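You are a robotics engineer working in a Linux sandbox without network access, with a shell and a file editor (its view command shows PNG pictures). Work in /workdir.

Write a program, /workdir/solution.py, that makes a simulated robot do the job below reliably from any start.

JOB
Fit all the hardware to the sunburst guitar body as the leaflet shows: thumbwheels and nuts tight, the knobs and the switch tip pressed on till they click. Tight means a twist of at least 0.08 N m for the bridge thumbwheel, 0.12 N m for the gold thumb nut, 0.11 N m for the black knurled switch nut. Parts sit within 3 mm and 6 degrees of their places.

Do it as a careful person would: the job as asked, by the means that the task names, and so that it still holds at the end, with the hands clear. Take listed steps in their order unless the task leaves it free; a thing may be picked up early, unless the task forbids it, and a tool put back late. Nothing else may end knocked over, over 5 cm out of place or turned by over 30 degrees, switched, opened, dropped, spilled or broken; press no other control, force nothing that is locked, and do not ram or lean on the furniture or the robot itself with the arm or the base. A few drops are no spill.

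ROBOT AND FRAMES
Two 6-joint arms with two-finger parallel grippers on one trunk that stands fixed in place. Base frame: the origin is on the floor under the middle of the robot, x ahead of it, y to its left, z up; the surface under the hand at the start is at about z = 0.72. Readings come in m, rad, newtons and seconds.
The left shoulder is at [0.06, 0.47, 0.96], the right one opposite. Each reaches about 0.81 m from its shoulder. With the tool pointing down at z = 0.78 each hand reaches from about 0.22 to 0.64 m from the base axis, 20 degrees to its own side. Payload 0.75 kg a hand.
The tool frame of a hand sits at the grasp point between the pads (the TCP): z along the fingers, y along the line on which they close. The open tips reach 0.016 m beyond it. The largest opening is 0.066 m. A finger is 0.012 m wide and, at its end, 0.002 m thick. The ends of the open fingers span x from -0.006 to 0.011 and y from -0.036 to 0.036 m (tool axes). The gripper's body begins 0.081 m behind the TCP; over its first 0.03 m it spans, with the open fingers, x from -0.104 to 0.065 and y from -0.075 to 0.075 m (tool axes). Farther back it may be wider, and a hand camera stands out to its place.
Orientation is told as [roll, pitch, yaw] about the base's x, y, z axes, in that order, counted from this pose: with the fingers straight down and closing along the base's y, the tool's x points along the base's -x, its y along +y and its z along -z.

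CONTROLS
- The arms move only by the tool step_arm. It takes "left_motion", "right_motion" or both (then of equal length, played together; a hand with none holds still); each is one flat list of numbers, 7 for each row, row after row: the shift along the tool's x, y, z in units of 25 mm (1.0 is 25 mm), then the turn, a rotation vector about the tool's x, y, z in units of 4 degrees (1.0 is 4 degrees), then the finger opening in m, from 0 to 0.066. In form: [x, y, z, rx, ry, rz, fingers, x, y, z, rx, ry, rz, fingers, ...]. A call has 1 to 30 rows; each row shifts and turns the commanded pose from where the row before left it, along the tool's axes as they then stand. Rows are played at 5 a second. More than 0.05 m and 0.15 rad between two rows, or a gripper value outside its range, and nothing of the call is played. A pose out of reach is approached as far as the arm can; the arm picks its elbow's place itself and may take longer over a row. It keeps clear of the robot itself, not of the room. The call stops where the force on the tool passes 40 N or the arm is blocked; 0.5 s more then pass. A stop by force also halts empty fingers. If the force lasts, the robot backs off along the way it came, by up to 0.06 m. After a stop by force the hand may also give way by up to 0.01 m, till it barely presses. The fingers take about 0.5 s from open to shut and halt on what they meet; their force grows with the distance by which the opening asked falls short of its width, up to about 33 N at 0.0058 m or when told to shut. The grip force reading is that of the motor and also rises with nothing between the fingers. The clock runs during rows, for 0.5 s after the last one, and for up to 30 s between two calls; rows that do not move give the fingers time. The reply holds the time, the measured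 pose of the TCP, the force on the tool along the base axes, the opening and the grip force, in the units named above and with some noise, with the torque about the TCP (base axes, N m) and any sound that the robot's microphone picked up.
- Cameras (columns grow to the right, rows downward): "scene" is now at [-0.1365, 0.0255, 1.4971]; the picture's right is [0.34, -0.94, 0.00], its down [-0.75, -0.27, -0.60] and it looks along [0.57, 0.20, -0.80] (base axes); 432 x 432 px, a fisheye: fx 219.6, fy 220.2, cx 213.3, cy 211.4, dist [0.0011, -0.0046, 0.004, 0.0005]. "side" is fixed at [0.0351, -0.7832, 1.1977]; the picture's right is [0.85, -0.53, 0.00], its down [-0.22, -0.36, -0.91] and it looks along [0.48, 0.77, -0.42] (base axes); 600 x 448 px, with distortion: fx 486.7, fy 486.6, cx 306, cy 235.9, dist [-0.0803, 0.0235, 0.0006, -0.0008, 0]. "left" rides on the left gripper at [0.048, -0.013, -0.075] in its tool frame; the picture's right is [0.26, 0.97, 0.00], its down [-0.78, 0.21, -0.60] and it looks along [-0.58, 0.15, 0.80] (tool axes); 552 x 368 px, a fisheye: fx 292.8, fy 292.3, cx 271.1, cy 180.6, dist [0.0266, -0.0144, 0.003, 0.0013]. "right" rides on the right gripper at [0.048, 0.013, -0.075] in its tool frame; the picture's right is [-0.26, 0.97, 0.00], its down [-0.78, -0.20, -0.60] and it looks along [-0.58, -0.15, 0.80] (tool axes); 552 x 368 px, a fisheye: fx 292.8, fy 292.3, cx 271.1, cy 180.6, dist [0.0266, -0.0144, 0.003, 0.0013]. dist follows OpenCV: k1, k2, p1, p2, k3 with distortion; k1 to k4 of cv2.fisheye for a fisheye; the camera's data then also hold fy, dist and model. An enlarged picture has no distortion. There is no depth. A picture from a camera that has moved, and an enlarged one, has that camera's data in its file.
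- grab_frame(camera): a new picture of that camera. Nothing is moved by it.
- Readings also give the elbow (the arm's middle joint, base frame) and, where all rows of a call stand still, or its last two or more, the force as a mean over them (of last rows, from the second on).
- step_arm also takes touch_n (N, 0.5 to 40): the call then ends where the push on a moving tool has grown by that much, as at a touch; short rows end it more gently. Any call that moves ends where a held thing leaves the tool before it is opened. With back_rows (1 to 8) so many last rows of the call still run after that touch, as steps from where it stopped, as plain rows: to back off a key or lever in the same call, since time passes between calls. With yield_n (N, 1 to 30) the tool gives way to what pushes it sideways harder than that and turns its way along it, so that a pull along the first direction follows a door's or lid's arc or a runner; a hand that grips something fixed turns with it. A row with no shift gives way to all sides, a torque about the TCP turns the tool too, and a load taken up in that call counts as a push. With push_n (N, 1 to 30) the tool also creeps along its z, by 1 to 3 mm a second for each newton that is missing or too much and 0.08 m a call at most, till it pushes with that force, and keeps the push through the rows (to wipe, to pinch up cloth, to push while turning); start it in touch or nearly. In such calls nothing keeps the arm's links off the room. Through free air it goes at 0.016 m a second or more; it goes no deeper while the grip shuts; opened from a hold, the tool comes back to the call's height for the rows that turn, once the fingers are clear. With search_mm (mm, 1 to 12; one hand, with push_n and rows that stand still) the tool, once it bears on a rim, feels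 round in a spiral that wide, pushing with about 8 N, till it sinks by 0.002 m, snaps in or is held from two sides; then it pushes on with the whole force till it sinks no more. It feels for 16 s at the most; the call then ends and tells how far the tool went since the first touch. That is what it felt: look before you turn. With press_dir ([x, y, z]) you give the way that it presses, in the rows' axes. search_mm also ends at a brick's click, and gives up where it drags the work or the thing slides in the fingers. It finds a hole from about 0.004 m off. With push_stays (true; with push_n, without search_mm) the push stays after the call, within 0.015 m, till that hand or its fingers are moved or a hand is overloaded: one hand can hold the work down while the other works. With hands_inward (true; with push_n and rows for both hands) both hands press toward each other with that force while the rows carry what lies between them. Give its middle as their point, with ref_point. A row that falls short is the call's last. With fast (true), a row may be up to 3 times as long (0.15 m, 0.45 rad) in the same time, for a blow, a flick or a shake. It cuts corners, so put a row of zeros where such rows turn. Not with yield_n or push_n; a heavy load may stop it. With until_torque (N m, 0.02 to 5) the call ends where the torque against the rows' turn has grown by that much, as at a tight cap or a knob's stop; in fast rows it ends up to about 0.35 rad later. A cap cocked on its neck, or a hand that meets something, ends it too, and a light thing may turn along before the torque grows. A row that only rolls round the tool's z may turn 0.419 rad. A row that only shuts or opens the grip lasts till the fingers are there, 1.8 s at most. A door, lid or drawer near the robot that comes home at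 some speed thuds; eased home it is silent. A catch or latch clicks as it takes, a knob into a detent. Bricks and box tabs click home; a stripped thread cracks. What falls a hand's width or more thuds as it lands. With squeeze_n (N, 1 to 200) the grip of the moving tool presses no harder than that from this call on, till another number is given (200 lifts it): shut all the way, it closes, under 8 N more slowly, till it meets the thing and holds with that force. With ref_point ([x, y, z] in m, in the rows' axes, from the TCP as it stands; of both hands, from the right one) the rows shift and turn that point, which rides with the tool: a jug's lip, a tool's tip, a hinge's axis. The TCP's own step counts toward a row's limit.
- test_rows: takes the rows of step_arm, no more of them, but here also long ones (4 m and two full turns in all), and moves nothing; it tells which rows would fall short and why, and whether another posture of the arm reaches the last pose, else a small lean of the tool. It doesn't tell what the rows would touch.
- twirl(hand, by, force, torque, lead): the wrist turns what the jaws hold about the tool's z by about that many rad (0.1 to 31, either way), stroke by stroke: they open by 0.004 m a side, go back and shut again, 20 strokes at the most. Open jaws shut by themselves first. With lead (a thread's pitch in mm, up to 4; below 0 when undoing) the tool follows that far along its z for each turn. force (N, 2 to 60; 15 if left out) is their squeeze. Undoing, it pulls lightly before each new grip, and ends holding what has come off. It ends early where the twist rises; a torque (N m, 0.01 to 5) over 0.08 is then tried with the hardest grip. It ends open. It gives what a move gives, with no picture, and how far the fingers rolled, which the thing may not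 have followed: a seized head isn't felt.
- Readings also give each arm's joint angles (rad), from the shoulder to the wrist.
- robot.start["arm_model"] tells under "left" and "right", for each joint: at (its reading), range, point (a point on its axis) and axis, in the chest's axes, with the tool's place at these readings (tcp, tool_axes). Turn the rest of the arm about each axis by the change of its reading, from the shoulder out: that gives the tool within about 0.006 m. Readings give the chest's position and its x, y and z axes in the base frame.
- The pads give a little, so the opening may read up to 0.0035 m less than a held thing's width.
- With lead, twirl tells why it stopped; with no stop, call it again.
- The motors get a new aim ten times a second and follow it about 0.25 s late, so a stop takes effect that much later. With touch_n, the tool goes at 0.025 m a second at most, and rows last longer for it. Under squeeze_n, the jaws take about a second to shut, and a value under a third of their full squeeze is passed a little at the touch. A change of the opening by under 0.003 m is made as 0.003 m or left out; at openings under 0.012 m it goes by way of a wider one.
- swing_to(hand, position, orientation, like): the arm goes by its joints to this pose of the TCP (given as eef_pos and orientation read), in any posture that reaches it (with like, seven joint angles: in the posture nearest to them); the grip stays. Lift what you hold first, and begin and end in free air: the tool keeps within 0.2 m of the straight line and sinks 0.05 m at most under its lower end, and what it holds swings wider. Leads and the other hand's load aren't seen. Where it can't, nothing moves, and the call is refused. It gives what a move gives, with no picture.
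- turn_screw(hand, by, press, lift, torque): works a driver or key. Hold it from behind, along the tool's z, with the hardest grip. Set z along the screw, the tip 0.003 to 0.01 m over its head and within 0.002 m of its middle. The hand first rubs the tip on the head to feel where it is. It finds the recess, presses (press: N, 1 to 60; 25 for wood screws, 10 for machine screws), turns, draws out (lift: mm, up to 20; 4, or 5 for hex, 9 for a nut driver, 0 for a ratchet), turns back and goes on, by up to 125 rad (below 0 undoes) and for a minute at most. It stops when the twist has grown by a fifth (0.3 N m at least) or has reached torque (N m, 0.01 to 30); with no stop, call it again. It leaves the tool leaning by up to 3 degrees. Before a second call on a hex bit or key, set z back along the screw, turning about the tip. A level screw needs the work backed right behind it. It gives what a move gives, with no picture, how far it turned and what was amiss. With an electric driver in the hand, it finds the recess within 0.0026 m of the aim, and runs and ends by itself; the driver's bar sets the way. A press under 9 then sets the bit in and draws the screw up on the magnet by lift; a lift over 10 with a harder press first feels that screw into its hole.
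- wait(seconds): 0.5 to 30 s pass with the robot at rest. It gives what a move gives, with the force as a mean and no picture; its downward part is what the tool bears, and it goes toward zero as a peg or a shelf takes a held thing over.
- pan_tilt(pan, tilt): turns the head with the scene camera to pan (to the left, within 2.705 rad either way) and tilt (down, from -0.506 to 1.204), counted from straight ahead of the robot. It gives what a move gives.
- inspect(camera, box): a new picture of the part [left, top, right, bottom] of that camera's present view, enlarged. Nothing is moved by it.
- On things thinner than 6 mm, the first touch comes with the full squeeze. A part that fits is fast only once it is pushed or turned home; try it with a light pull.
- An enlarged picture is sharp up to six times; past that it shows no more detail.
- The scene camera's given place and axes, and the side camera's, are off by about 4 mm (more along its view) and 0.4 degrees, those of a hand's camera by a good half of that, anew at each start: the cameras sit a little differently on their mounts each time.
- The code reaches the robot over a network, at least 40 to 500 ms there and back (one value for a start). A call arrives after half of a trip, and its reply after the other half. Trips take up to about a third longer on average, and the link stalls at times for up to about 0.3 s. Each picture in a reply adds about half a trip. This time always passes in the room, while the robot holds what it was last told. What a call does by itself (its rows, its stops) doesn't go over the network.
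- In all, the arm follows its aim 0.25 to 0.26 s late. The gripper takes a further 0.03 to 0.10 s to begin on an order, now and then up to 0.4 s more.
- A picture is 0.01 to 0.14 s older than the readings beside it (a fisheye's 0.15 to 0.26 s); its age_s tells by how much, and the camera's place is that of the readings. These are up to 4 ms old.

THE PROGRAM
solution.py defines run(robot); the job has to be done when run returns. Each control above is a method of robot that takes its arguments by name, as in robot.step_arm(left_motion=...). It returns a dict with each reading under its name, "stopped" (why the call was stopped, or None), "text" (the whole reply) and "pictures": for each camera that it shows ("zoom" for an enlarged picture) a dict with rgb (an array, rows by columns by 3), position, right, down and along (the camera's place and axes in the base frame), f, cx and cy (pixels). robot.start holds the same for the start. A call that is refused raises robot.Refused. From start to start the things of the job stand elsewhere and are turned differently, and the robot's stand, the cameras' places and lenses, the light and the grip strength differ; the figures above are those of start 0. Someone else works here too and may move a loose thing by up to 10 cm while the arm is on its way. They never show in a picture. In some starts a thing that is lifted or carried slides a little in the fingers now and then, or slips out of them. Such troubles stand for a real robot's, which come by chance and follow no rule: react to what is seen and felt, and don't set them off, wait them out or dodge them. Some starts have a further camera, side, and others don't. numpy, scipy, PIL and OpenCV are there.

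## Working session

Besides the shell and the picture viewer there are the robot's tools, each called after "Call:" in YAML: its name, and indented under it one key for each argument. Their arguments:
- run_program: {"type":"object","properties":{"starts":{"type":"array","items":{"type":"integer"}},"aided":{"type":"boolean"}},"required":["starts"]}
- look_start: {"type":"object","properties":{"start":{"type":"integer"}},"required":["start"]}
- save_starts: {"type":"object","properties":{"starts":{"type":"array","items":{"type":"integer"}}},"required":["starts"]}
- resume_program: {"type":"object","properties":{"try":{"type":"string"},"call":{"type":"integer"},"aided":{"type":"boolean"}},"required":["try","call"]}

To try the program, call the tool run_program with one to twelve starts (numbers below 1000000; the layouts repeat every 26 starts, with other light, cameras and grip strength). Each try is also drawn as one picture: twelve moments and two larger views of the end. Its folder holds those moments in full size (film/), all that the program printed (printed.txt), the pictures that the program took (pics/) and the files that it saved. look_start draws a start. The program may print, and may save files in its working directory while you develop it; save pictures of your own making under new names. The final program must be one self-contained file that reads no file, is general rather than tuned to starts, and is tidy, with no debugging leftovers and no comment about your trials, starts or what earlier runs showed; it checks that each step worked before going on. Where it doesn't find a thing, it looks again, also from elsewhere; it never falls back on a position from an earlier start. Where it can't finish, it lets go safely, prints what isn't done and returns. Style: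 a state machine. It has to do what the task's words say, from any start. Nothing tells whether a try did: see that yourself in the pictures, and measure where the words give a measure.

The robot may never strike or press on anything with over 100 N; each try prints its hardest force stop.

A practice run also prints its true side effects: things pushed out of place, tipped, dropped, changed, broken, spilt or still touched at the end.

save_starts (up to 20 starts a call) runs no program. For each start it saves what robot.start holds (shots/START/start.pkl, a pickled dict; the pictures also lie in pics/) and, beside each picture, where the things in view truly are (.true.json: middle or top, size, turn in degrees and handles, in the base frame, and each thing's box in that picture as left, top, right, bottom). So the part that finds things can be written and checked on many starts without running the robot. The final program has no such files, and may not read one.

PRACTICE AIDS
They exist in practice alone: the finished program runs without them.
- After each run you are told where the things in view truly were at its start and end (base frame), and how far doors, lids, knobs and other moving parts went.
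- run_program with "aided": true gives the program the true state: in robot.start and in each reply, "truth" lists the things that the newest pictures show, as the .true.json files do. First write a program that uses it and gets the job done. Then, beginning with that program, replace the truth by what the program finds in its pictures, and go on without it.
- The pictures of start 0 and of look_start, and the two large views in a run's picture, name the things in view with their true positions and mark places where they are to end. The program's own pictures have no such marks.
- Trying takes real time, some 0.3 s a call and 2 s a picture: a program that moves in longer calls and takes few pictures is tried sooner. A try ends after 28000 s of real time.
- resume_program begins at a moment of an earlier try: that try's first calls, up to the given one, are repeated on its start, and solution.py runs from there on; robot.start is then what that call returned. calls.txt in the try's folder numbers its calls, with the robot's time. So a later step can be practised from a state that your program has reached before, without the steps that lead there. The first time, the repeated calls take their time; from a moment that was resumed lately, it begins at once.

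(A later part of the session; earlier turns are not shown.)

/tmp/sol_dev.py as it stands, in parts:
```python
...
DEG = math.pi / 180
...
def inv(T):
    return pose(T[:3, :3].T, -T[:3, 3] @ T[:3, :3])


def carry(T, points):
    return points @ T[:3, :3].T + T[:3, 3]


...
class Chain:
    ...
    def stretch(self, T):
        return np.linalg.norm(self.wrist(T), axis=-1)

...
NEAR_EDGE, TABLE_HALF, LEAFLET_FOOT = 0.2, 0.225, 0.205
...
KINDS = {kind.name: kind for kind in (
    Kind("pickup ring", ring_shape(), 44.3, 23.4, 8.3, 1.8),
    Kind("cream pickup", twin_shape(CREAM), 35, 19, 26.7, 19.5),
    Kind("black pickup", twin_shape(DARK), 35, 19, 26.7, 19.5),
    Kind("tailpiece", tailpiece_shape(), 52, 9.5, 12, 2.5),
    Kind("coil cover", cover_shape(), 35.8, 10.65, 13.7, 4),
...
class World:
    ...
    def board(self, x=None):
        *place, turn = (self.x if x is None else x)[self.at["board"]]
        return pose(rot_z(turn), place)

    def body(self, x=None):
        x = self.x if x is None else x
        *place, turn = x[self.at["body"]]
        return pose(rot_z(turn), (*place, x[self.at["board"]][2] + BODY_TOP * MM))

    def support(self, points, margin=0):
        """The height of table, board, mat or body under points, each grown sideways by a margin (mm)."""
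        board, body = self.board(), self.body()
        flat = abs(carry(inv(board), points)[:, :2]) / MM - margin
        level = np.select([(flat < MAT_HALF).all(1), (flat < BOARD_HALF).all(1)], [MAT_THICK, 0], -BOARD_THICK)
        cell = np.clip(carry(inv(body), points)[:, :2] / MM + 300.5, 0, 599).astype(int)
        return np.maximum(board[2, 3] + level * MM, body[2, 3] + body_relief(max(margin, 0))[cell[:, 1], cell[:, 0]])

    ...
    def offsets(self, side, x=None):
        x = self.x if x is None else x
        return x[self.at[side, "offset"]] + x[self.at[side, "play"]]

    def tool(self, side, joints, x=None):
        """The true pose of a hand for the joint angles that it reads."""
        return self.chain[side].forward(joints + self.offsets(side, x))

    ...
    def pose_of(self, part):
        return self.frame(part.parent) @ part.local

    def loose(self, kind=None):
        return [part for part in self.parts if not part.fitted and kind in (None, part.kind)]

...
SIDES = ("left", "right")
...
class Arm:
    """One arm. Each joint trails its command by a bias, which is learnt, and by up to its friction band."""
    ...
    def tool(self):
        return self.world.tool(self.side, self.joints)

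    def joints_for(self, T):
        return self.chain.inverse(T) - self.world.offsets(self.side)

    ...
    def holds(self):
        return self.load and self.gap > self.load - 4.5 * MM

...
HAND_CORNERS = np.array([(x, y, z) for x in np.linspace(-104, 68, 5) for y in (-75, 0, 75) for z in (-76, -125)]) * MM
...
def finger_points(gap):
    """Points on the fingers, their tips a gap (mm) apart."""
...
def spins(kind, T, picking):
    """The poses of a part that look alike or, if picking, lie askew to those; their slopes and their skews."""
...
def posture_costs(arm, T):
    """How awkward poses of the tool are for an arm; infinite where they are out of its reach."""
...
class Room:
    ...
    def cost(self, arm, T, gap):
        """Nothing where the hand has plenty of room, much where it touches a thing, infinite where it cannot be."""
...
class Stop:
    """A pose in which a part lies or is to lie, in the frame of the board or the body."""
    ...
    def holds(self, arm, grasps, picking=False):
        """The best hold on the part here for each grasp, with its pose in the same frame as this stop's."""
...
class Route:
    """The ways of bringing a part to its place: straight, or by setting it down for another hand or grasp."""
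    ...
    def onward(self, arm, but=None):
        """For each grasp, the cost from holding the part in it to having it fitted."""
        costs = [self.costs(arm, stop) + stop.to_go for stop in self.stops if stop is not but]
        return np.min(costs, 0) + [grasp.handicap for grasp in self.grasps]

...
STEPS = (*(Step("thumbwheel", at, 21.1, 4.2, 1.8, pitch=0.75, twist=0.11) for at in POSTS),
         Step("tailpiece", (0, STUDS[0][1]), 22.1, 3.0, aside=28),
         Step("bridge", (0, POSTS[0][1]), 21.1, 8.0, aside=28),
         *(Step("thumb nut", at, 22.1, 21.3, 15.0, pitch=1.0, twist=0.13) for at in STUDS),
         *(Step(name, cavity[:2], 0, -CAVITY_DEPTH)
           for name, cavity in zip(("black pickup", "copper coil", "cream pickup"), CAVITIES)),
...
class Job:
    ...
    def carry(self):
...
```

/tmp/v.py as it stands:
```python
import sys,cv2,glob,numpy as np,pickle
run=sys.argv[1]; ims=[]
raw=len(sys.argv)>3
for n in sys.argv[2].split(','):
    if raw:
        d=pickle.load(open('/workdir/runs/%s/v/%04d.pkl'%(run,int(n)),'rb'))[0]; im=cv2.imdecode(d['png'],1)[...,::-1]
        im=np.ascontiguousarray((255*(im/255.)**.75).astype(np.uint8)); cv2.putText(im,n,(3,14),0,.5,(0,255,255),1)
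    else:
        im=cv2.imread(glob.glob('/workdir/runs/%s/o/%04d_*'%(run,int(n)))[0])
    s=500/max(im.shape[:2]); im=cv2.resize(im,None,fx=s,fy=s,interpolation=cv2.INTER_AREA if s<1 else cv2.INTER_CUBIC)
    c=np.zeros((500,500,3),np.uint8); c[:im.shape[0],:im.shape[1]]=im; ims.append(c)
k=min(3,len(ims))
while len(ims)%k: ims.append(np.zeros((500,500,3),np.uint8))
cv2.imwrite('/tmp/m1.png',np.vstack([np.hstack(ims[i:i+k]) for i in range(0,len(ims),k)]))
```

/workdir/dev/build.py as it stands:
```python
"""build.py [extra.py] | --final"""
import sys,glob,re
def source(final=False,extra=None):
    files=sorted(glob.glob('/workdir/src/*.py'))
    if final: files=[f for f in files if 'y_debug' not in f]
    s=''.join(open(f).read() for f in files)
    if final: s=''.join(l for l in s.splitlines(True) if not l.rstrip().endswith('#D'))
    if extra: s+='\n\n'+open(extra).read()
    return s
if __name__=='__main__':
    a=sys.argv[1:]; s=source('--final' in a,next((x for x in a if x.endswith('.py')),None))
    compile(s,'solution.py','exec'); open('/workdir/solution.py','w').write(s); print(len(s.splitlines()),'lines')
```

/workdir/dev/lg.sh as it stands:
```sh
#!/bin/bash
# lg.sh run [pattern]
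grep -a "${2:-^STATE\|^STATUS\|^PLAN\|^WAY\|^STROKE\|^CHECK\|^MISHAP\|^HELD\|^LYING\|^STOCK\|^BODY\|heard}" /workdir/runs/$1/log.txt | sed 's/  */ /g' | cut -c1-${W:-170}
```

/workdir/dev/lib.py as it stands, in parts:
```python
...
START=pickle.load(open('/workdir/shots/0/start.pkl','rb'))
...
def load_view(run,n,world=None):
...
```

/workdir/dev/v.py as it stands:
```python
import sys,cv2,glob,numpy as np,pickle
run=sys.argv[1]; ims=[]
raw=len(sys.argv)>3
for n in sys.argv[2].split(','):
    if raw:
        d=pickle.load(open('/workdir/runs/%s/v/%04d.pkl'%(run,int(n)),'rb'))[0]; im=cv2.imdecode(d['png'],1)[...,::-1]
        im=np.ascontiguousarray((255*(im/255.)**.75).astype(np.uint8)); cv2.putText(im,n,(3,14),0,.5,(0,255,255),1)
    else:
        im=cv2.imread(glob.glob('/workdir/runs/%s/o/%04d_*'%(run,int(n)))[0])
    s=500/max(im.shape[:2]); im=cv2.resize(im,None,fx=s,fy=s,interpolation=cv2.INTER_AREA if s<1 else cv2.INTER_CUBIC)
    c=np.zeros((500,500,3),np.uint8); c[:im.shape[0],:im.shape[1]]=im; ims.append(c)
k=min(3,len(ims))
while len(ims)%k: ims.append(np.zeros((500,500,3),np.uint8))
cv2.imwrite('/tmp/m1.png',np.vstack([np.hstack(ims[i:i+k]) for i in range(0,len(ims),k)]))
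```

View /tmp/m1.png

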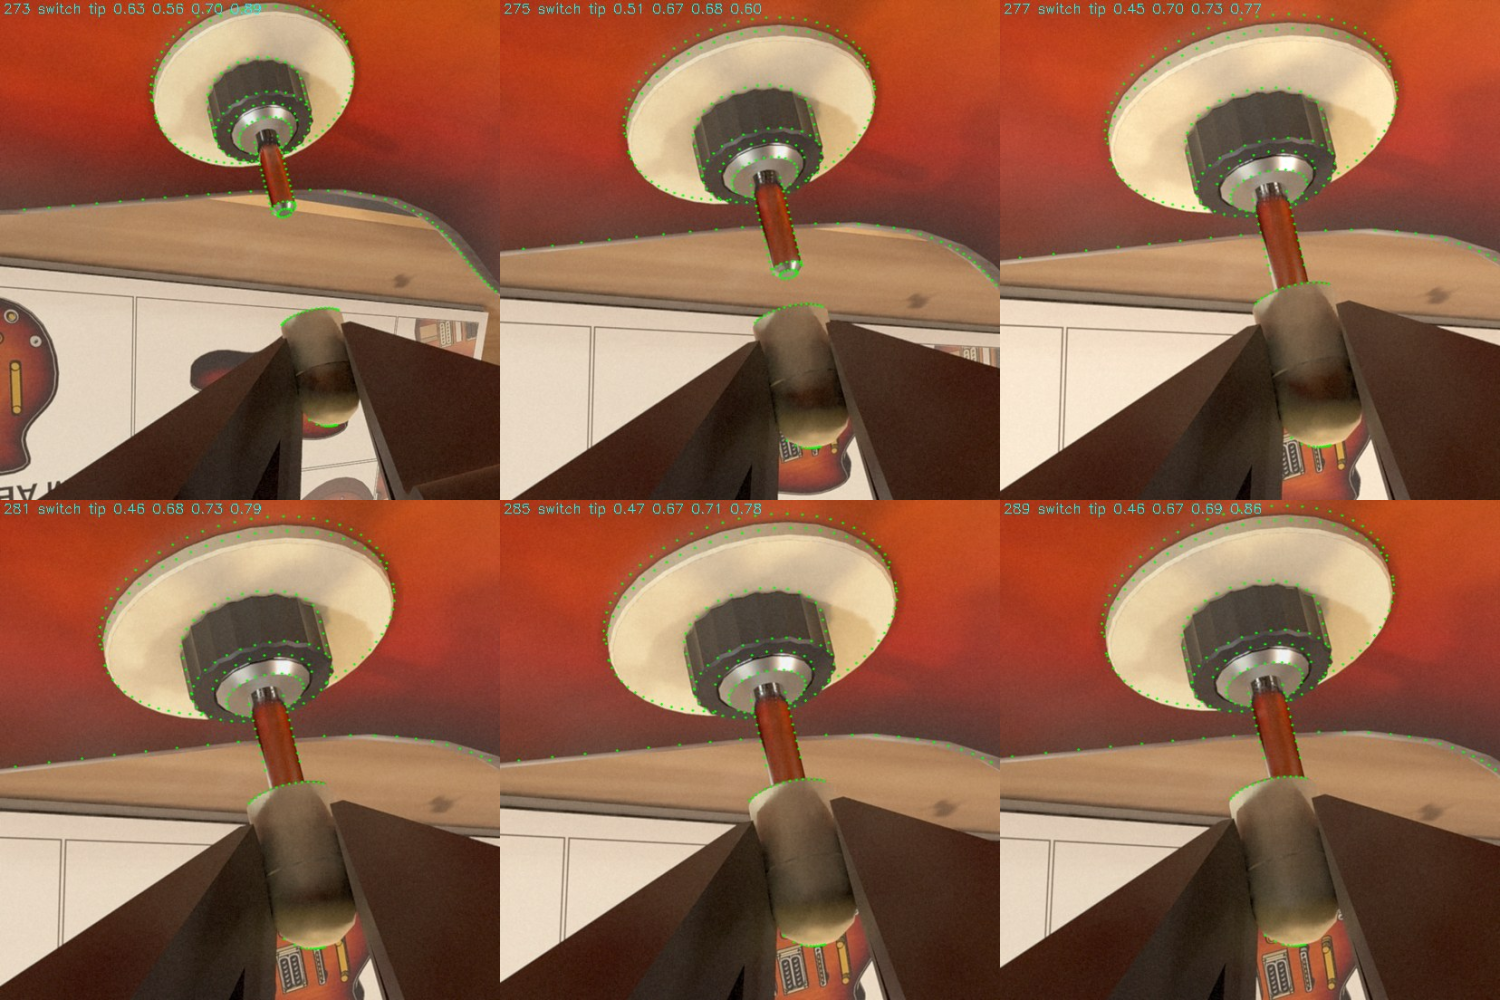

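```bash
cd /workdir && grep -l "search_mm" runs/*/solution.py | sed 's/_start.*//' | sort | uniq -c; grep -h "search_mm" runs/*/calls.txt | cut -c1-300 | head -5;  grep -ah "search_mm" runs/*/log.txt | sed 's/  */ /g' | cut -c1-420 | head -12; for s in 38 56 29 28; do echo == $s; W=150 dev/lg.sh 021_start$s | sed -n '/STATE PLAN switch tip/,/STATE NEXT switch tip/p' | sed 's/ real .*cpu/ cpu/' | cut -c1-150 | head -42; done
```

```text
== 38
STATE PLAN switch tip tries 0 cpu 79 pic 208
STOCK 20 switch tip boa [ 13 -383 5] 89 q0.83; black knob boa [ -54 -457 3] 86 q0.74; jack boa [ 13 -452 -2] 77 q0.61
PLAN switch tip right from board [ 13.3 -383.3 4.7] lean 89.7 cost 3.7 11 tilt 45 exact True skew 0 gap 22 arc 0
STATE PICK switch tip tries 1 cpu 82.1 pic 212
LYING switch tip board True 1.06 [ 2.7 0.8 3.3 5.7 -1.5 -19.5]
STATE CARRY switch tip tries 1 cpu 82.7 pic 216
STATUS xyz [ -60. -296.8 -4.9] axis [-15.7 -55.1] yaw 74 q 0.339
HELD 8.7 [-2.9 -0.2 -1.5 17.9 2.8 17.8] 0.339
WAY goal 6.95 0 [ 86.2 -90.9 20.5]
STATE INSERT switch tip tries 1 cpu 83 pic 217
STATUS xyz [-1.2 -0.3 41.7] axis [ 0.4 -0.3] yaw -14.5 q 0.621
STATUS xyz [-0. -0.7 29. ] axis [-0. 0.1] yaw -15 q 0.537
STATUS xyz [ 0.8 0. 22.4] axis [-0.4 0.2] yaw -15 q 0.682
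STATUS xyz [ 0.5 1.1 22.6] axis [-0.2 -0.1] yaw -14.7 q 0.797
STATUS xyz [ 0.4 -0.9 21.9] axis [-0. 0.3] yaw -15 q 0.658
== 56
STATE PLAN switch tip tries 0 cpu 106 pic 261
STOCK 19 amber knob boa [-181 -274 -4] 33 q0.75; bridge boa [ 48 -287 1] 2 q0.55; jack boa [ 91 -442 0] 0 q0.59; black knob boa [-166 -433 -1] 0 q0.60
PLAN switch tip right from board [-138. -296.4 4.9] lean 90 cost 2.06 14.1 tilt 60 exact True skew 0 gap 22 arc 0
STATE PICK switch tip tries 1 cpu 113 pic 265
LYING switch tip board True 0.366 [-0.1 0. 0.2 1.9 -0.4 -1.9]
STATE SEARCH switch tip tries 2 cpu 113 pic 267
STOCK 19 amber knob boa [-181 -274 -4] 33 q0.79; bridge boa [ 48 -287 1] 1 q0.61; jack boa [ 91 -442 0] 0 q0.59; black knob boa [-166 -433 -1] 0 q0.60
STOCK 19 amber knob boa [-181 -274 -4] 32 q0.76; bridge boa [ 48 -287 1] 1 q0.61; jack boa [ 91 -442 0] 0 q0.59; black knob boa [-166 -433 -1] 0 q0.60
STATE PLAN switch tip tries 2 cpu 124 pic 275
PLAN switch tip right from board [-138. -296.4 4.9] lean 90 cost 2.06 14.1 tilt 60 exact True skew 0 gap 22 arc 0
STATE PICK switch tip tries 3 cpu 125 pic 275
LYING switch tip board True 0.351 [ -0.1 -0.1 0.3 1.2 -0.2 -25.2]
STATE SEARCH switch tip tries 4 cpu 125 pic 277
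STOCK 19 amber knob boa [-181 -274 -4] 32 q0.82; bridge boa [ 48 -287 1] 1 q0.58; jack boa [ 91 -442 0] 0 q0.59; black knob boa [-166 -433 -1] 0 q0.60
STOCK 19 amber knob boa [-181 -275 -4] 32 q0.75; bridge boa [ 48 -287 1] 1 q0.58; jack boa [ 91 -442 0] 0 q0.59; black knob boa [-166 -433 -1] 0 q0.60
STATE PLAN switch tip tries 4 cpu 137 pic 285
PLAN switch tip right from board [-137.6 -296.4 4.9] lean 89.5 cost 2.01 14.1 tilt 60 exact True skew 0 gap 22 arc 0
STATE PICK switch tip tries 5 cpu 138 pic 285
LYING switch tip board True 0.361 [ -0.8 0.3 0.1 0.9 -0.1 -14.4]
STATE SEARCH switch tip tries 6 cpu 138 pic 287
STOCK 19 amber knob boa [-181 -274 -4] 31 q0.80; bridge boa [ 49 -287 1] 2 q0.59; jack boa [ 91 -442 0] 0 q0.59; black knob boa [-166 -433 -1] 0 q0.60
STOCK 19 amber knob boa [-181 -275 -4] 31 q0.77; bridge boa [ 49 -287 1] 2 q0.59; jack boa [ 91 -442 0] 0 q0.59; black knob boa [-166 -433 -1] 0 q0.60
STATE PLAN switch tip tries 6 cpu 149 pic 295
PLAN switch tip right from board [-138.1 -296.5 4.8] lean 89.6 cost 2.02 14.1 tilt 60 exact True skew 0 gap 22 arc 0
STATE PICK switch tip tries 7 cpu 149 pic 295
LYING switch tip board True 0.343 [ -0.3 0.1 0.3 -0.1 0.2 -22. ]
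STATE SEARCH switch tip tries 8 cpu 150 pic 297
STOCK 19 amber knob boa [-181 -274 -4] 31 q0.83; bridge boa [ 49 -287 1] 2 q0.59; jack boa [ 91 -442 0] 0 q0.59; black knob boa [-166 -433 -1] 0 q0.60
STOCK 19 amber knob boa [-181 -274 -4] 31 q0.77; bridge boa [ 49 -287 1] 2 q0.59; jack boa [ 91 -442 0] 0 q0.59; black knob boa [-166 -433 -1] 0 q0.60
STATE PLAN switch tip tries 8 cpu 163 pic 305
PLAN switch tip right from board [-138. -296.5 4.8] lean 89.8 cost 2.04 14.1 tilt 60 exact True skew 0 gap 22 arc 0
STATE PICK switch tip tries 9 cpu 163 pic 305
== 29
STATE PLAN switch tip tries 0 cpu 45.2 pic 138
STOCK 20 switch tip boa [-146 -328 5] 90 q0.79
PLAN switch tip right from board [-145.6 -328. 4.9] lean 90.5 cost 3.29 11.3 tilt 48 exact True skew 0 gap 22 arc 0
STATE PICK switch tip tries 1 cpu 47.8 pic 142
LYING switch tip board True 0.852 [-0.6 1.2 1.4 6.1 7.9 2.2]
STATE CARRY switch tip tries 1 cpu 48.3 pic 146
STATUS xyz [-158.9 -275.2 -9.2] axis [-48.5 30.3] yaw -31.6 q 0.804
HELD 9 [ -0.3 -0. -0.9 7.7 -50.2 -8.5] 0.804
WAY goal 7.53 0 [ 86.2 -90.9 20.5]
STATE INSERT switch tip tries 1 cpu 48.5 pic 147
STATUS xyz [ 0.6 1.4 43.7] axis [0.6 0.2] yaw 45.6 q 0.476
STATUS xyz [-1.5 1. 28.7] axis [0.6 0.5] yaw 45.3 q 0.57
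STATUS xyz [ 0.1 0.1 21. ] axis [-0.3 -0.3] yaw 44.8 q 0.496
STATE PRESS switch tip tries 1 cpu 49.3 pic 153
MISHAP PRESS stopped in row 3 (right hand): the held thing left the tool; the commanded pose is now the measured one
STATE RECOVER switch tip tries 2 cpu 49.3 pic 153
STATE CHECK switch tip tries 2 cpu 49.3 pic 153
CHECK switch tip seen True q 0.963 xyz [-0. -0. 19.2] axis [-0.2 -0.6] yaw 44.8 fastened False
STATE REGRIP switch tip tries 3 cpu 49.7 pic 155
PLAN switch tip left from body [ 86.2 -90.9 19.2] lean 0.64 cost 2.51 11.3 tilt 28 exact True skew 0 gap 16 arc 0
STATE PRESS switch tip tries 3 cpu 50.4 pic 158
L t 782 rows 2 touch [ 14.4 -7.3 30.6 -40.2 -59.2 2.7] F [-5.3 4.8 -0.1] Mz -0.05 gap 0 grip 19.9 stopped in row 3 (left hand): the held thing left th
MISHAP PRESS stopped in row 3 (left hand): the held thing left the tool; the commanded pose is now the measured one
STATE RECOVER switch tip tries 4 cpu 50.4 pic 158
STATE CHECK switch tip tries 4 cpu 50.4 pic 158
CHECK switch tip seen True q 0.801 xyz [-0.4 0. 15.2] axis [1.7 1.6] yaw 44.8 fastened True
STATE NEXT switch tip tries 4 cpu 50.7 pic 160
== 28
STATE PLAN switch tip tries 0 cpu 48.9 pic 178
STOCK 20 black pickup boa [-155 335 0] 1 q0.61; switch tip boa [ 53 -255 5] 89 q0.76; jack boa [ 95 -449 0] 0 q0.60
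PLAN switch tip right from board [ 53.3 -254.7 4.9] lean 89.7 cost 4.11 11.1 tilt 45 exact True skew 0 gap 22 arc 0
STATE PICK switch tip tries 1 cpu 51.8 pic 182
LYING switch tip board True 0.712 [ -0.5 2. 0.1 5.9 3.3 -15.2]
STATE CARRY switch tip tries 1 cpu 52.4 pic 186
STATUS xyz [ -27.9 -166.5 -8.7] axis [ 27.5 -50.2] yaw -61.3 q 0.785
HELD 8.6 [ 0.2 -0. -1.1 10.9 13.9 10.8] 0.785
WAY goal 6.49 0 [ 86.2 -90.9 20.5]
STATE INSERT switch tip tries 1 cpu 52.6 pic 187
BODY not found
STATUS xyz [ 0.1 -1. 43.3] axis [-0.2 -0.1] yaw -59.9 q 0.842
BODY not found
STATUS xyz [ 1.9 0.1 32.6] axis [-0.8 -0.4] yaw -60.1 q 0.818
BODY not found
STATUS xyz [-0.2 -0.2 22. ] axis [ 0.3 -0.1] yaw -60.1 q 0.818
BODY not found
STATUS xyz [-0.3 -0.2 21.8] axis [ 0.3 -0.2] yaw -60 q 0.856
BODY not found
STATUS xyz [-0.4 -0.3 21.6] axis [ 0.3 -0.2] yaw -60.1 q 0.855
BODY not found
STATUS xyz [-0.4 -0.3 21.3] axis [ 0.3 -0.2] yaw -60 q 0.861
STATE PRESS switch tip tries 1 cpu 57.6 pic 199
R t 904 rows 2 touch [ 2.5 12.5 11.6 35.6 -11.2 -9. ] F [4.4 5.3 9.8] Mz -0.08 gap 8.8 grip 32.5 heard: snap
STATE RELEASE switch tip tries 1 cpu 57.6 pic 199
STATE CHECK switch tip tries 1 cpu 57.6 pic 199
CHECK switch tip seen True q 0.729 xyz [ 1.8 -1.3 14.3] axis [-7.5 6.5] yaw -60 fastened True
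STATE NEXT switch tip tries 1 cpu 58 pic 201
```

```bash
cd /workdir && for s in 29 36 28; do echo == $s; sed -n '/STATE PRESS switch tip/,$p' runs/021_start$s/log.txt | sed 's/  */ /g' | grep "^[LR] t\|^STATE\|^grasp" | cut -c1-135 | sed 's/ real .*//' | sed '/STATE NEXT/,$d' | head -44; done; python3 - <<'E'
import subprocess,cv2,numpy as np
ims=[]
for run,n in (('021_start28','199,201,195'),('021_start56','266,267,277')):
    subprocess.run(['python3','dev/v.py',run,n]); ims.append(cv2.imread('/tmp/m1.png'))
cv2.imwrite('/tmp/m1.png',np.vstack(ims))
E
```

```text
== 29
STATE PRESS switch tip tries 1
R t 744 rows 2 touch [ 2.7 2.8 9.6 17.7 -13.4 4.5] F [2.9 4.5 7.3] Mz 0.02 gap 9 grip 24.7 
R t 745 rows 2 touch [ 4.5 5.4 18.5 32.7 -26.7 3.4] F [3.7 4.6 9.8] Mz 0.01 gap 9 grip 25.1 
R t 746 rows 2 touch [ 8.1 9.3 28.6 50.9 -43.7 -3.2] F [ 7.7 5.6 11.4] Mz 0.05 gap 9 grip 24.9 
R t 748 rows 2 touch [ 11. 12. 37.8 60.5 -55.9 7.9] F [ 3.5 4. 14.9] Mz 0.01 gap 9 grip 24.8 
R t 749 rows 2 touch [ 8.1 11.2 29.4 43.4 -47.9 4.5] F [2.9 4.2 0.1] Mz -0.02 gap 0 grip 19.3 stopped in row 3 (right hand): the held t
STATE RECOVER switch tip tries 2
R t 750 rows 0 touch F [-3.3 -3.2 1.3] Mz 0.06 gap 16 grip 0.1 
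R t 752 rows 5 miss [-0. 1. 5.5 19.6 -7.3 1.4] F [ 7. 7.7 -3.1] Mz 0.04 gap 16 grip 0 
STATE CHECK switch tip tries 2
STATE REGRIP switch tip tries 3
R t 759 rows 33 miss [ 32.9 4.5 -10.5 1.8 -29.6 26. ] F [ 4.6 -3. 1. ] Mz -0.02 gap 16 grip 0 
R t 760 rows 33 miss [-1.5 -3.4 -5.3 26. 3.6 -1.2] F [ 4.9 -2.8 0.3] Mz 0.02 gap 16 grip 0.1 
R t 761 rows 1 miss [ 0. -0.6 -0.9 5.4 -1.9 -0.6] F [ 3.9 -3.6 2. ] Mz 0.02 gap 16 grip 0.2 
L t 768 rows 27 miss [-3. -8.6 1.6 17.2 -9.9 -3.1] F [-8.5 7.7 0.8] Mz -0.02 gap 15.5 grip 0 
L t 768 rows 1 miss [ 1.7 -1.9 2. -3.3 -8.4 0.6] F [ 9.7 -9.5 -2.7] Mz 0.04 gap 15.5 grip 0 
L t 770 rows 5 miss [ 0.4 -0.9 0.1 -3.1 -4. 2.6] F [ 2.2 -2.3 1.9] Mz 0.01 gap 15.5 grip 0.1 
grasp miss [ 0.4 -1.1 9.8]
L t 772 rows 2 miss [-0.2 -1.3 0.4 0.6 -1.2 -5.6] F [ 1.2 -1.1 1.8] Mz 0.05 gap 15.5 grip 0 
L t 773 rows 1 miss [ 0.6 -0.4 0.6 2.5 -3.7 1.5] F [ 9.5 -8.9 -2.7] Mz 0.01 gap 15.5 grip 0 
grasp miss [ 0.6 -0.6 0.6]
L t 774 rows 0 touch F [ 9. -8.3 -0.4] Mz -0.03 gap 8.8 grip 24.9 
STATE PRESS switch tip tries 3
L t 776 rows 2 touch [ 3.5 -2.2 7.3 -9.6 -17. -1.1] F [ 3. -2.8 5.8] Mz 0.03 gap 8.8 grip 25.2 
L t 777 rows 2 touch [ 7. -4.3 14.5 -24.2 -31. 2.5] F [1.9 0.3 8.4] Mz 0.01 gap 8.8 grip 25.1 
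L t 778 rows 2 touch [ 10.2 -6.6 21.8 -33.5 -48.2 0.5] F [ 7.4 -5.4 11.9] Mz 0.00 gap 8.8 grip 24.7 
L t 779 rows 2 touch [ 13.8 -8.6 28.6 -43.7 -61.9 1. ] F [ 6.8 -4.6 12.9] Mz -0.03 gap 8.8 grip 24.6 
L t 780 rows 2 touch [ 15.8 -9.7 32.9 -55.5 -66.3 4.1] F [ 5.1 -1.6 15.1] Mz 0.00 gap 8.8 grip 24.6 
L t 782 rows 2 touch [ 14.4 -7.3 30.6 -40.2 -59.2 2.7] F [-5.3 4.8 -0.1] Mz -0.05 gap 0 grip 19.9 stopped in row 3 (left hand): the hel
STATE RECOVER switch tip tries 4
L t 783 rows 0 touch F [0.3 0.5 0.5] Mz 0.04 gap 16 grip 0.1 
L t 785 rows 5 miss [ -2. -0.8 -2.8 0.9 7.2 -14.4] F [ 0.5 -0.3 -4.2] Mz -0.03 gap 16 grip 0 
STATE CHECK switch tip tries 4
== 36
STATE PRESS switch tip tries 1
R t 1239 rows 2 touch [ 4.5 2. 8.3 1.7 -22.4 10.7] F [2.2 0.6 7.7] Mz 0.12 gap 8.7 grip 32.8 
R t 1240 rows 2 touch [ 8.2 3.5 15.7 11.4 -37.4 14.2] F [ 4.6 6.3 10.3] Mz 0.02 gap 8.7 grip 32.6 
R t 1242 rows 2 touch [ 13.4 6.1 25.3 23.2 -58. 22.3] F [ 8. 4.5 13.4] Mz 0.21 gap 8.7 grip 32.9 
R t 1243 rows 2 touch [ 18.2 8.4 33. 34. -69.9 25. ] F [ 8.9 6.6 15.8] Mz 0.18 gap 8.7 grip 32.8 
R t 1245 rows 2 touch [ 22.6 10.5 39.8 48.6 -81.3 24.5] F [12.2 9.2 18.8] Mz 0.19 gap 8.7 grip 33 
R t 1246 rows 2 touch [ 26.6 12.7 45.8 59.3 -98.2 29.7] F [14.6 12.2 22. ] Mz 0.21 gap 8.7 grip 33.6 
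R t 1248 rows 2 touch [ 13.1 14.3 33. 49.9 -60.9 22.2] F [-2.4 -1.2 3.5] Mz -0.01 gap 0 grip 25.7 stopped in row 3 (right hand): the fo
STATE RECOVER switch tip tries 2
R t 1249 rows 0 touch F [3. 5.1 3.2] Mz -0.04 gap 15.8 grip 0.1 
R t 1251 rows 5 miss [ 0.3 1. 3.3 13.5 -0.1 -2.2] F [ 1.8 2.4 -3.5] Mz 0.05 gap 16.1 grip 0.1 
STATE CHECK switch tip tries 2
STATE REGRIP switch tip tries 3
R t 1257 rows 22 miss [-0.6 -0.7 -1.1 -0.8 4.2 4.5] F [-1. -0.5 0.9] Mz 0.02 gap 16.1 grip 0.2 
R t 1258 rows 1 miss [ 0.1 -1. 0.1 -0.1 -0.5 -1.4] F [-0.3 -0.5 1.8] Mz -0.05 gap 16.1 grip 0.1 
R t 1261 rows 5 miss [-0.7 1. -0.2 0.6 -1.6 -0.8] F [0.4 0.6 1.7] Mz 0.00 gap 16.1 grip 0.1 
grasp miss [-0.6 1. 8.1]
R t 1263 rows 2 miss [-0.7 0.2 0.3 0.6 -1.3 2.1] F [0.7 0.2 1.4] Mz -0.02 gap 16.1 grip 0.1 
grasp miss [-0.8 0.1 0.7]
R t 1265 rows 0 touch F [-2.2 -3. 2.7] Mz 0.03 gap 9 grip 32.6 
STATE PRESS switch tip tries 3
R t 1266 rows 2 touch [ 2.4 2.7 6.6 13.8 -9.7 0.6] F [1.5 2.6 5.4] Mz -0.05 gap 8.7 grip 33.2 
R t 1268 rows 2 touch [ 5.2 5.4 12.5 25.7 -20. -0.8] F [2. 1.5 6.3] Mz -0.03 gap 8.7 grip 33 heard: snap
R t 1269 rows 1 touch [ 0.1 0.1 0.1 -1.4 2.9 1.2] F [-2.4 -3.2 2.8] Mz -0.02 gap 8.7 grip 32.6 
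STATE RELEASE switch tip tries 3
R t 1270 rows 0 touch F [1. 1.2 1.9] Mz 0.03 gap 15.8 grip 0.1 
R t 1272 rows 5 miss [ 0.1 -0.4 -0.3 -2.8 4.3 -1.1] F [ 1.1 1.8 -4. ] Mz 0.00 gap 15.8 grip 0 
STATE CHECK switch tip tries 3
== 28
STATE PRESS switch tip tries 1
R t 902 rows 2 touch [ 1.5 5.9 7.5 29.9 -0.9 -9.8] F [0.7 2.5 8.2] Mz -0.01 gap 8.6 grip 33 
R t 904 rows 2 touch [ 2.5 12.5 11.6 35.6 -11.2 -9. ] F [4.4 5.3 9.8] Mz -0.08 gap 8.8 grip 32.5 heard: snap
R t 905 rows 1 touch [ 0. 0.2 0.1 -0.1 0. -2. ] F [4.3 2. 3.9] Mz -0.03 gap 8.6 grip 32.8 
STATE RELEASE switch tip tries 1
R t 906 rows 0 touch F [-4.8 -1.4 0. ] Mz -0.09 gap 15.7 grip 0 
R t 908 rows 5 miss [ 0.1 -0.4 -0.1 2.1 0.8 -0.9] F [ 6. 1.5 -4.2] Mz -0.08 gap 15.7 grip 0.1 
STATE CHECK switch tip tries 1
```

View /tmp/m1.png

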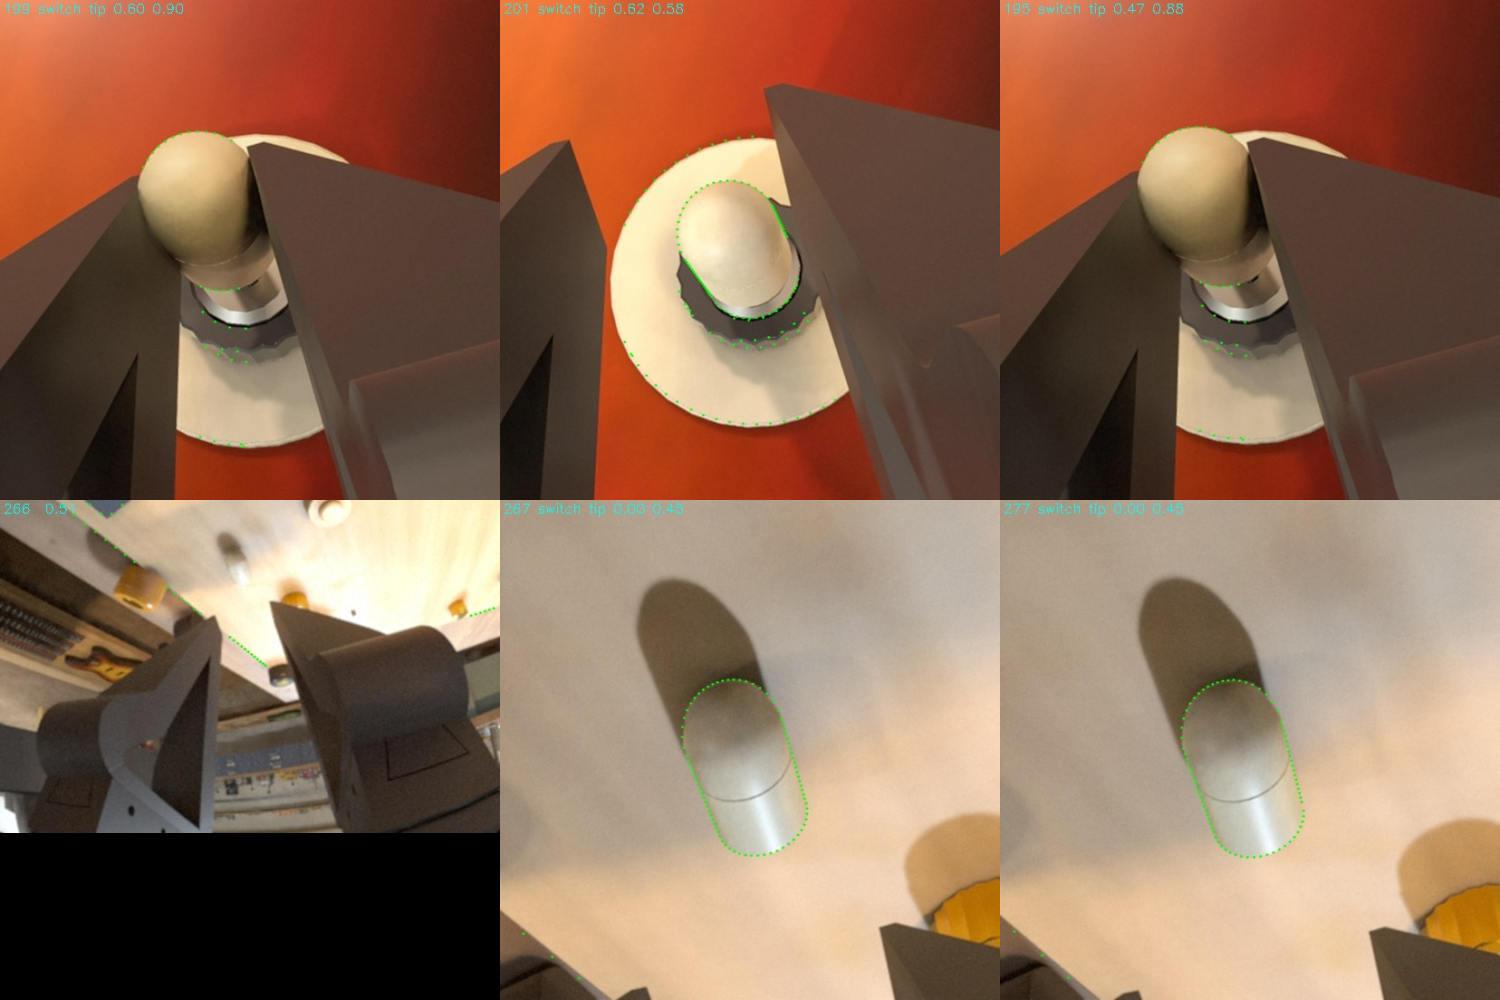

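```bash
cd /workdir && python3 - <<'E'
import glob,re
for d in sorted(glob.glob('runs/0[12]*_start*')):
    try: L=open(d+'/log.txt',errors='ignore').read().split('\n')
    except: continue
    cur=None;tilt=''
    for l in L:
        m=re.match(r'PLAN .* tilt (\S+)',l)
        if m: tilt=m[1]
        m=re.match(r'STATE (\w+) (.*?) tries',l)
        if m:
            if cur and cur[1]: print(d[5:],cur[0],'tilt',tilt,' '.join(cur[1]))
            cur=[m[2],[]] if m[1]=='PRESS' else None
        m=re.match(r'[LR] t .*F \[(.*?)\].*grip (\S+)(.*)',l)
        if m and cur is not None:
            if not cur[1]: cur[1].append('g'+m[2]+':')
            cur[1].append('%.0f'%float(m[1].split()[2])+('*' if 'heard' in m[3] else '')+('X' if 'stopped' in m[3] else ''))
E
grep -n "^FINGER" -A6 src/d_models.py
```

```text
019_start28 switch tip tilt 45 g32.6: 8 11 16 18 16* -2
019_start36 amber knob tilt 22 g32.3: 1 4 10 12 12 16 17 21* -8
019_start36 black knob tilt 8 g32.7: 4 3 7 7 10 11 13 14 17 18 -3
019_start36 black knob tilt 0 g32.9: 10 14 17 16* -6
019_start39 switch tip tilt 15 g26.2: 5 11 8 12 13 15 14* -5
019_start39 amber knob tilt 8 g25.7: 4 10 12 12 16 17* -4
019_start39 amber knob tilt 22 g25.9: 4 5 10 11 14 16 17 24 24 27 -2
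019_start39 amber knob tilt 0 g25.6: 4 13 15 14* -6
021_start28 switch tip tilt 45 g33: 8 10* 4
021_start29 switch tip tilt 48 g24.7: 7 10 11 15 0X
021_start29 switch tip tilt 28 g25.2: 6 8 12 13 15 -0*X
021_start33 amber knob tilt 8 g31.5: 4 10 12 16 17 19* 2
021_start33 amber knob tilt 15 g31.1: 5 10 13 15* 4
021_start33 black knob tilt 8 g30.8: 8 13 12 15 19* 6
021_start36 amber knob tilt 22 g33.4: 4 9 9 13 13 17 20 21* 7
021_start36 amber knob tilt 0 g33: 9 12 16 15* 3
021_start36 black knob tilt 22 g32.6: 5 7 11 12 16 19* 5
021_start36 black knob tilt 0 g32.8: 4 8 13 15 18 22* 6
021_start36 switch tip tilt 45 g32.8: 8 10 13 16 19 22 4X
021_start36 switch tip tilt 22 g33.2: 5 6* 3
221:FINGER = ((16.0, -1.8, 8.2, -0.07, 1.6), (-24.0, -16.0, 16.0, 3.9, 19.7), (-42.0, -23.0, 30.0, 5.7, 27.0))
222-
223-
224-@functools.lru_cache(maxsize=80)
225-def fingers_shape(gap):
226-    """Both fingers in the tool's axes, their tips a gap apart."""
227-    shape = Shape(step=1.0)
```

```bash
cd /workdir && cat > /tmp/np.py <<'E'
exec(open('/workdir/dev/lib.py').read())
v,w=load_view('021_start32',130)
class R: start=START
j=dict(w.joints); x=w.x.copy(); arms=[Arm(R,w,s) for s in SIDES]; w.x=x
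part=w.loose(KINDS['switch tip'])[0]; T=w.pose_of(part); print(T[:3,3]*1e3,T[:3,2], w.body()[:3,3]*1e3, arms[1].chain.shoulder, w.offsets('right')/DEG)
r=Route(w,arms,part,STEPS[-1]); start=Stop(w,part,part.parent,part.local); arm=arms[1]
poses,slopes,skews=spins(part.kind,T,True)
for g,h,on in zip(r.grasps,start.holds(arm,r.grasps,True),r.onward(arm)):
    for P in poses:
        G=P@g.tool; tilt=math.acos(-G[2,2])/DEG
        if tilt<75:
            q=arm.joints_for(G); st=arm.chain.stretch(G)
            if st<0.63: print('g %.0f'%(math.acos(-g.tool[2,2])/DEG),g.exact,'w %.0f'%(g.width*1e3),'tilt %.0f st %.3f'%(tilt,st),'q',q/DEG,'pc %.1f'%posture_costs(arm,G),'room %.1f'%start.room.cost(arm,G,g.width+.007),'hold %.1f on %.1f'%(h.cost,on))
E
python3 /tmp/np.py | cut -c1-200
```

```text
[ 656.9 -208.3  733.9] [ 1. -0.  0.] [512.8  68.4 773.6] [ 0.1 -0.5  1. ] [-0.6 -0.5  0.7  1.9 -0.3 -4.3]
g 105 False w 10 tilt 16 st 0.610 q [26.  80.7 11.3 -8.8 74.1 31.2] pc inf room 0.0 hold inf on inf
g 105 False w 10 tilt 21 st 0.589 q [21.3 68.6 37.4  7.9 54.5 22.9] pc inf room inf hold inf on inf
g 120 False w 10 tilt 34 st 0.590 q [ 32.5  70.6  37.1 -35.3  56.9  47.5] pc inf room inf hold inf on inf
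g 120 False w 10 tilt 31 st 0.565 q [ 28.3  62.3  53.  -24.1  39.5  46.5] pc 1.6 room inf hold inf on inf
g 120 False w 10 tilt 34 st 0.544 q [23.8 58.3 62.6 -1.5 25.4 31.5] pc 1.8 room inf hold inf on inf
g 135 False w 10 tilt 47 st 0.551 q [ 34.3  63.1  59.6 -63.1  39.2  75.8] pc 3.8 room inf hold inf on inf
g 135 False w 10 tilt 46 st 0.529 q [ 30.6  58.3  68.8 -64.9  24.2  87.5] pc 3.6 room inf hold inf on inf
g 135 False w 10 tilt 47 st 0.511 q [ 26.7  55.9  75.5 -81.6   9.3 112.7] pc inf room inf hold inf on inf
g 105 False w 10 tilt 16 st 0.605 q [  26.3   77.9   17.4   -9.    70.9 -148.1] pc inf room 0.0 hold inf on inf
g 105 False w 10 tilt 21 st 0.584 q [  21.6   66.7   41.5    8.1   52.2 -157.3] pc 2.9 room inf hold inf on inf
g 120 False w 10 tilt 31 st 0.560 q [  28.6   61.5   55.3  -25.    38.1 -132.2] pc 2.0 room inf hold inf on inf
g 120 False w 10 tilt 34 st 0.540 q [  24.1   57.8   64.5   -1.9   24.1 -147.9] pc 2.5 room inf hold inf on inf
g 120 False w 10 tilt 34 st 0.585 q [  32.7   69.1   40.8  -36.2   55.1 -130.8] pc inf room inf hold inf on inf
g 135 False w 10 tilt 46 st 0.526 q [ 30.9  58.3  70.  -67.3  23.8 -89.7] pc 3.6 room inf hold inf on inf
g 135 False w 10 tilt 47 st 0.508 q [ 27.1  56.   76.4 -88.    9.4 -60.6] pc inf room inf hold inf on inf
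g 135 False w 10 tilt 47 st 0.547 q [  34.4   62.8   61.3  -64.6   38.7 -102.1] pc 3.9 room inf hold inf on inf
```

```bash
cd /workdir && cat >> /tmp/np.py <<'E'
print('----', w.board()[:3,3]*1e3, LEAFLET_FOOT)
for g in r.grasps:
    for P in poses:
        G=P@g.tool
        if posture_costs(arm,G)<math.inf:
            pts=np.vstack([carry(G,finger_points(17)),carry(G,HAND_CORNERS)]); h=pts[:,2]-w.support(pts,1); x,_,z=carry(inv(w.board()),pts).T
            print('g %.0f'%(math.acos(-g.tool[2,2])/DEG),'slope %.2f'%P[2,1],'h %.1f'%(h.min()*1e3),h.argmin(),len(pts),'leaf %.3f'%(x-.4*z).max())
E
python3 /tmp/np.py | sed -n '/----/,$p'; grep -n "LEAFLET_FOOT" src/*.py
```

```text
---- [523.1  70.1 728.9] 0.205
g 120 slope -0.00 h -4.3 191 246 leaf 0.144
g 120 slope 0.26 h -1.0 3 246 leaf 0.145
g 135 slope -0.26 h -28.4 167 246 leaf 0.144
g 135 slope -0.00 h -19.4 167 246 leaf 0.142
g 105 slope -0.26 h -1.0 4 246 leaf 0.147
g 120 slope 0.00 h -4.0 180 246 leaf 0.144
g 120 slope -0.26 h -1.0 4 246 leaf 0.145
g 135 slope 0.00 h -21.5 156 246 leaf 0.142
g 135 slope 0.26 h -30.4 156 246 leaf 0.144
src/d_models.py:21:NEAR_EDGE, TABLE_HALF, LEAFLET_FOOT = 0.2, 0.225, 0.205
src/j_plan.py:121:                or (x - 0.4 * z).max() > LEAFLET_FOOT or T[0, 3] < 0.42 and meets_robot(arm, T)):
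```

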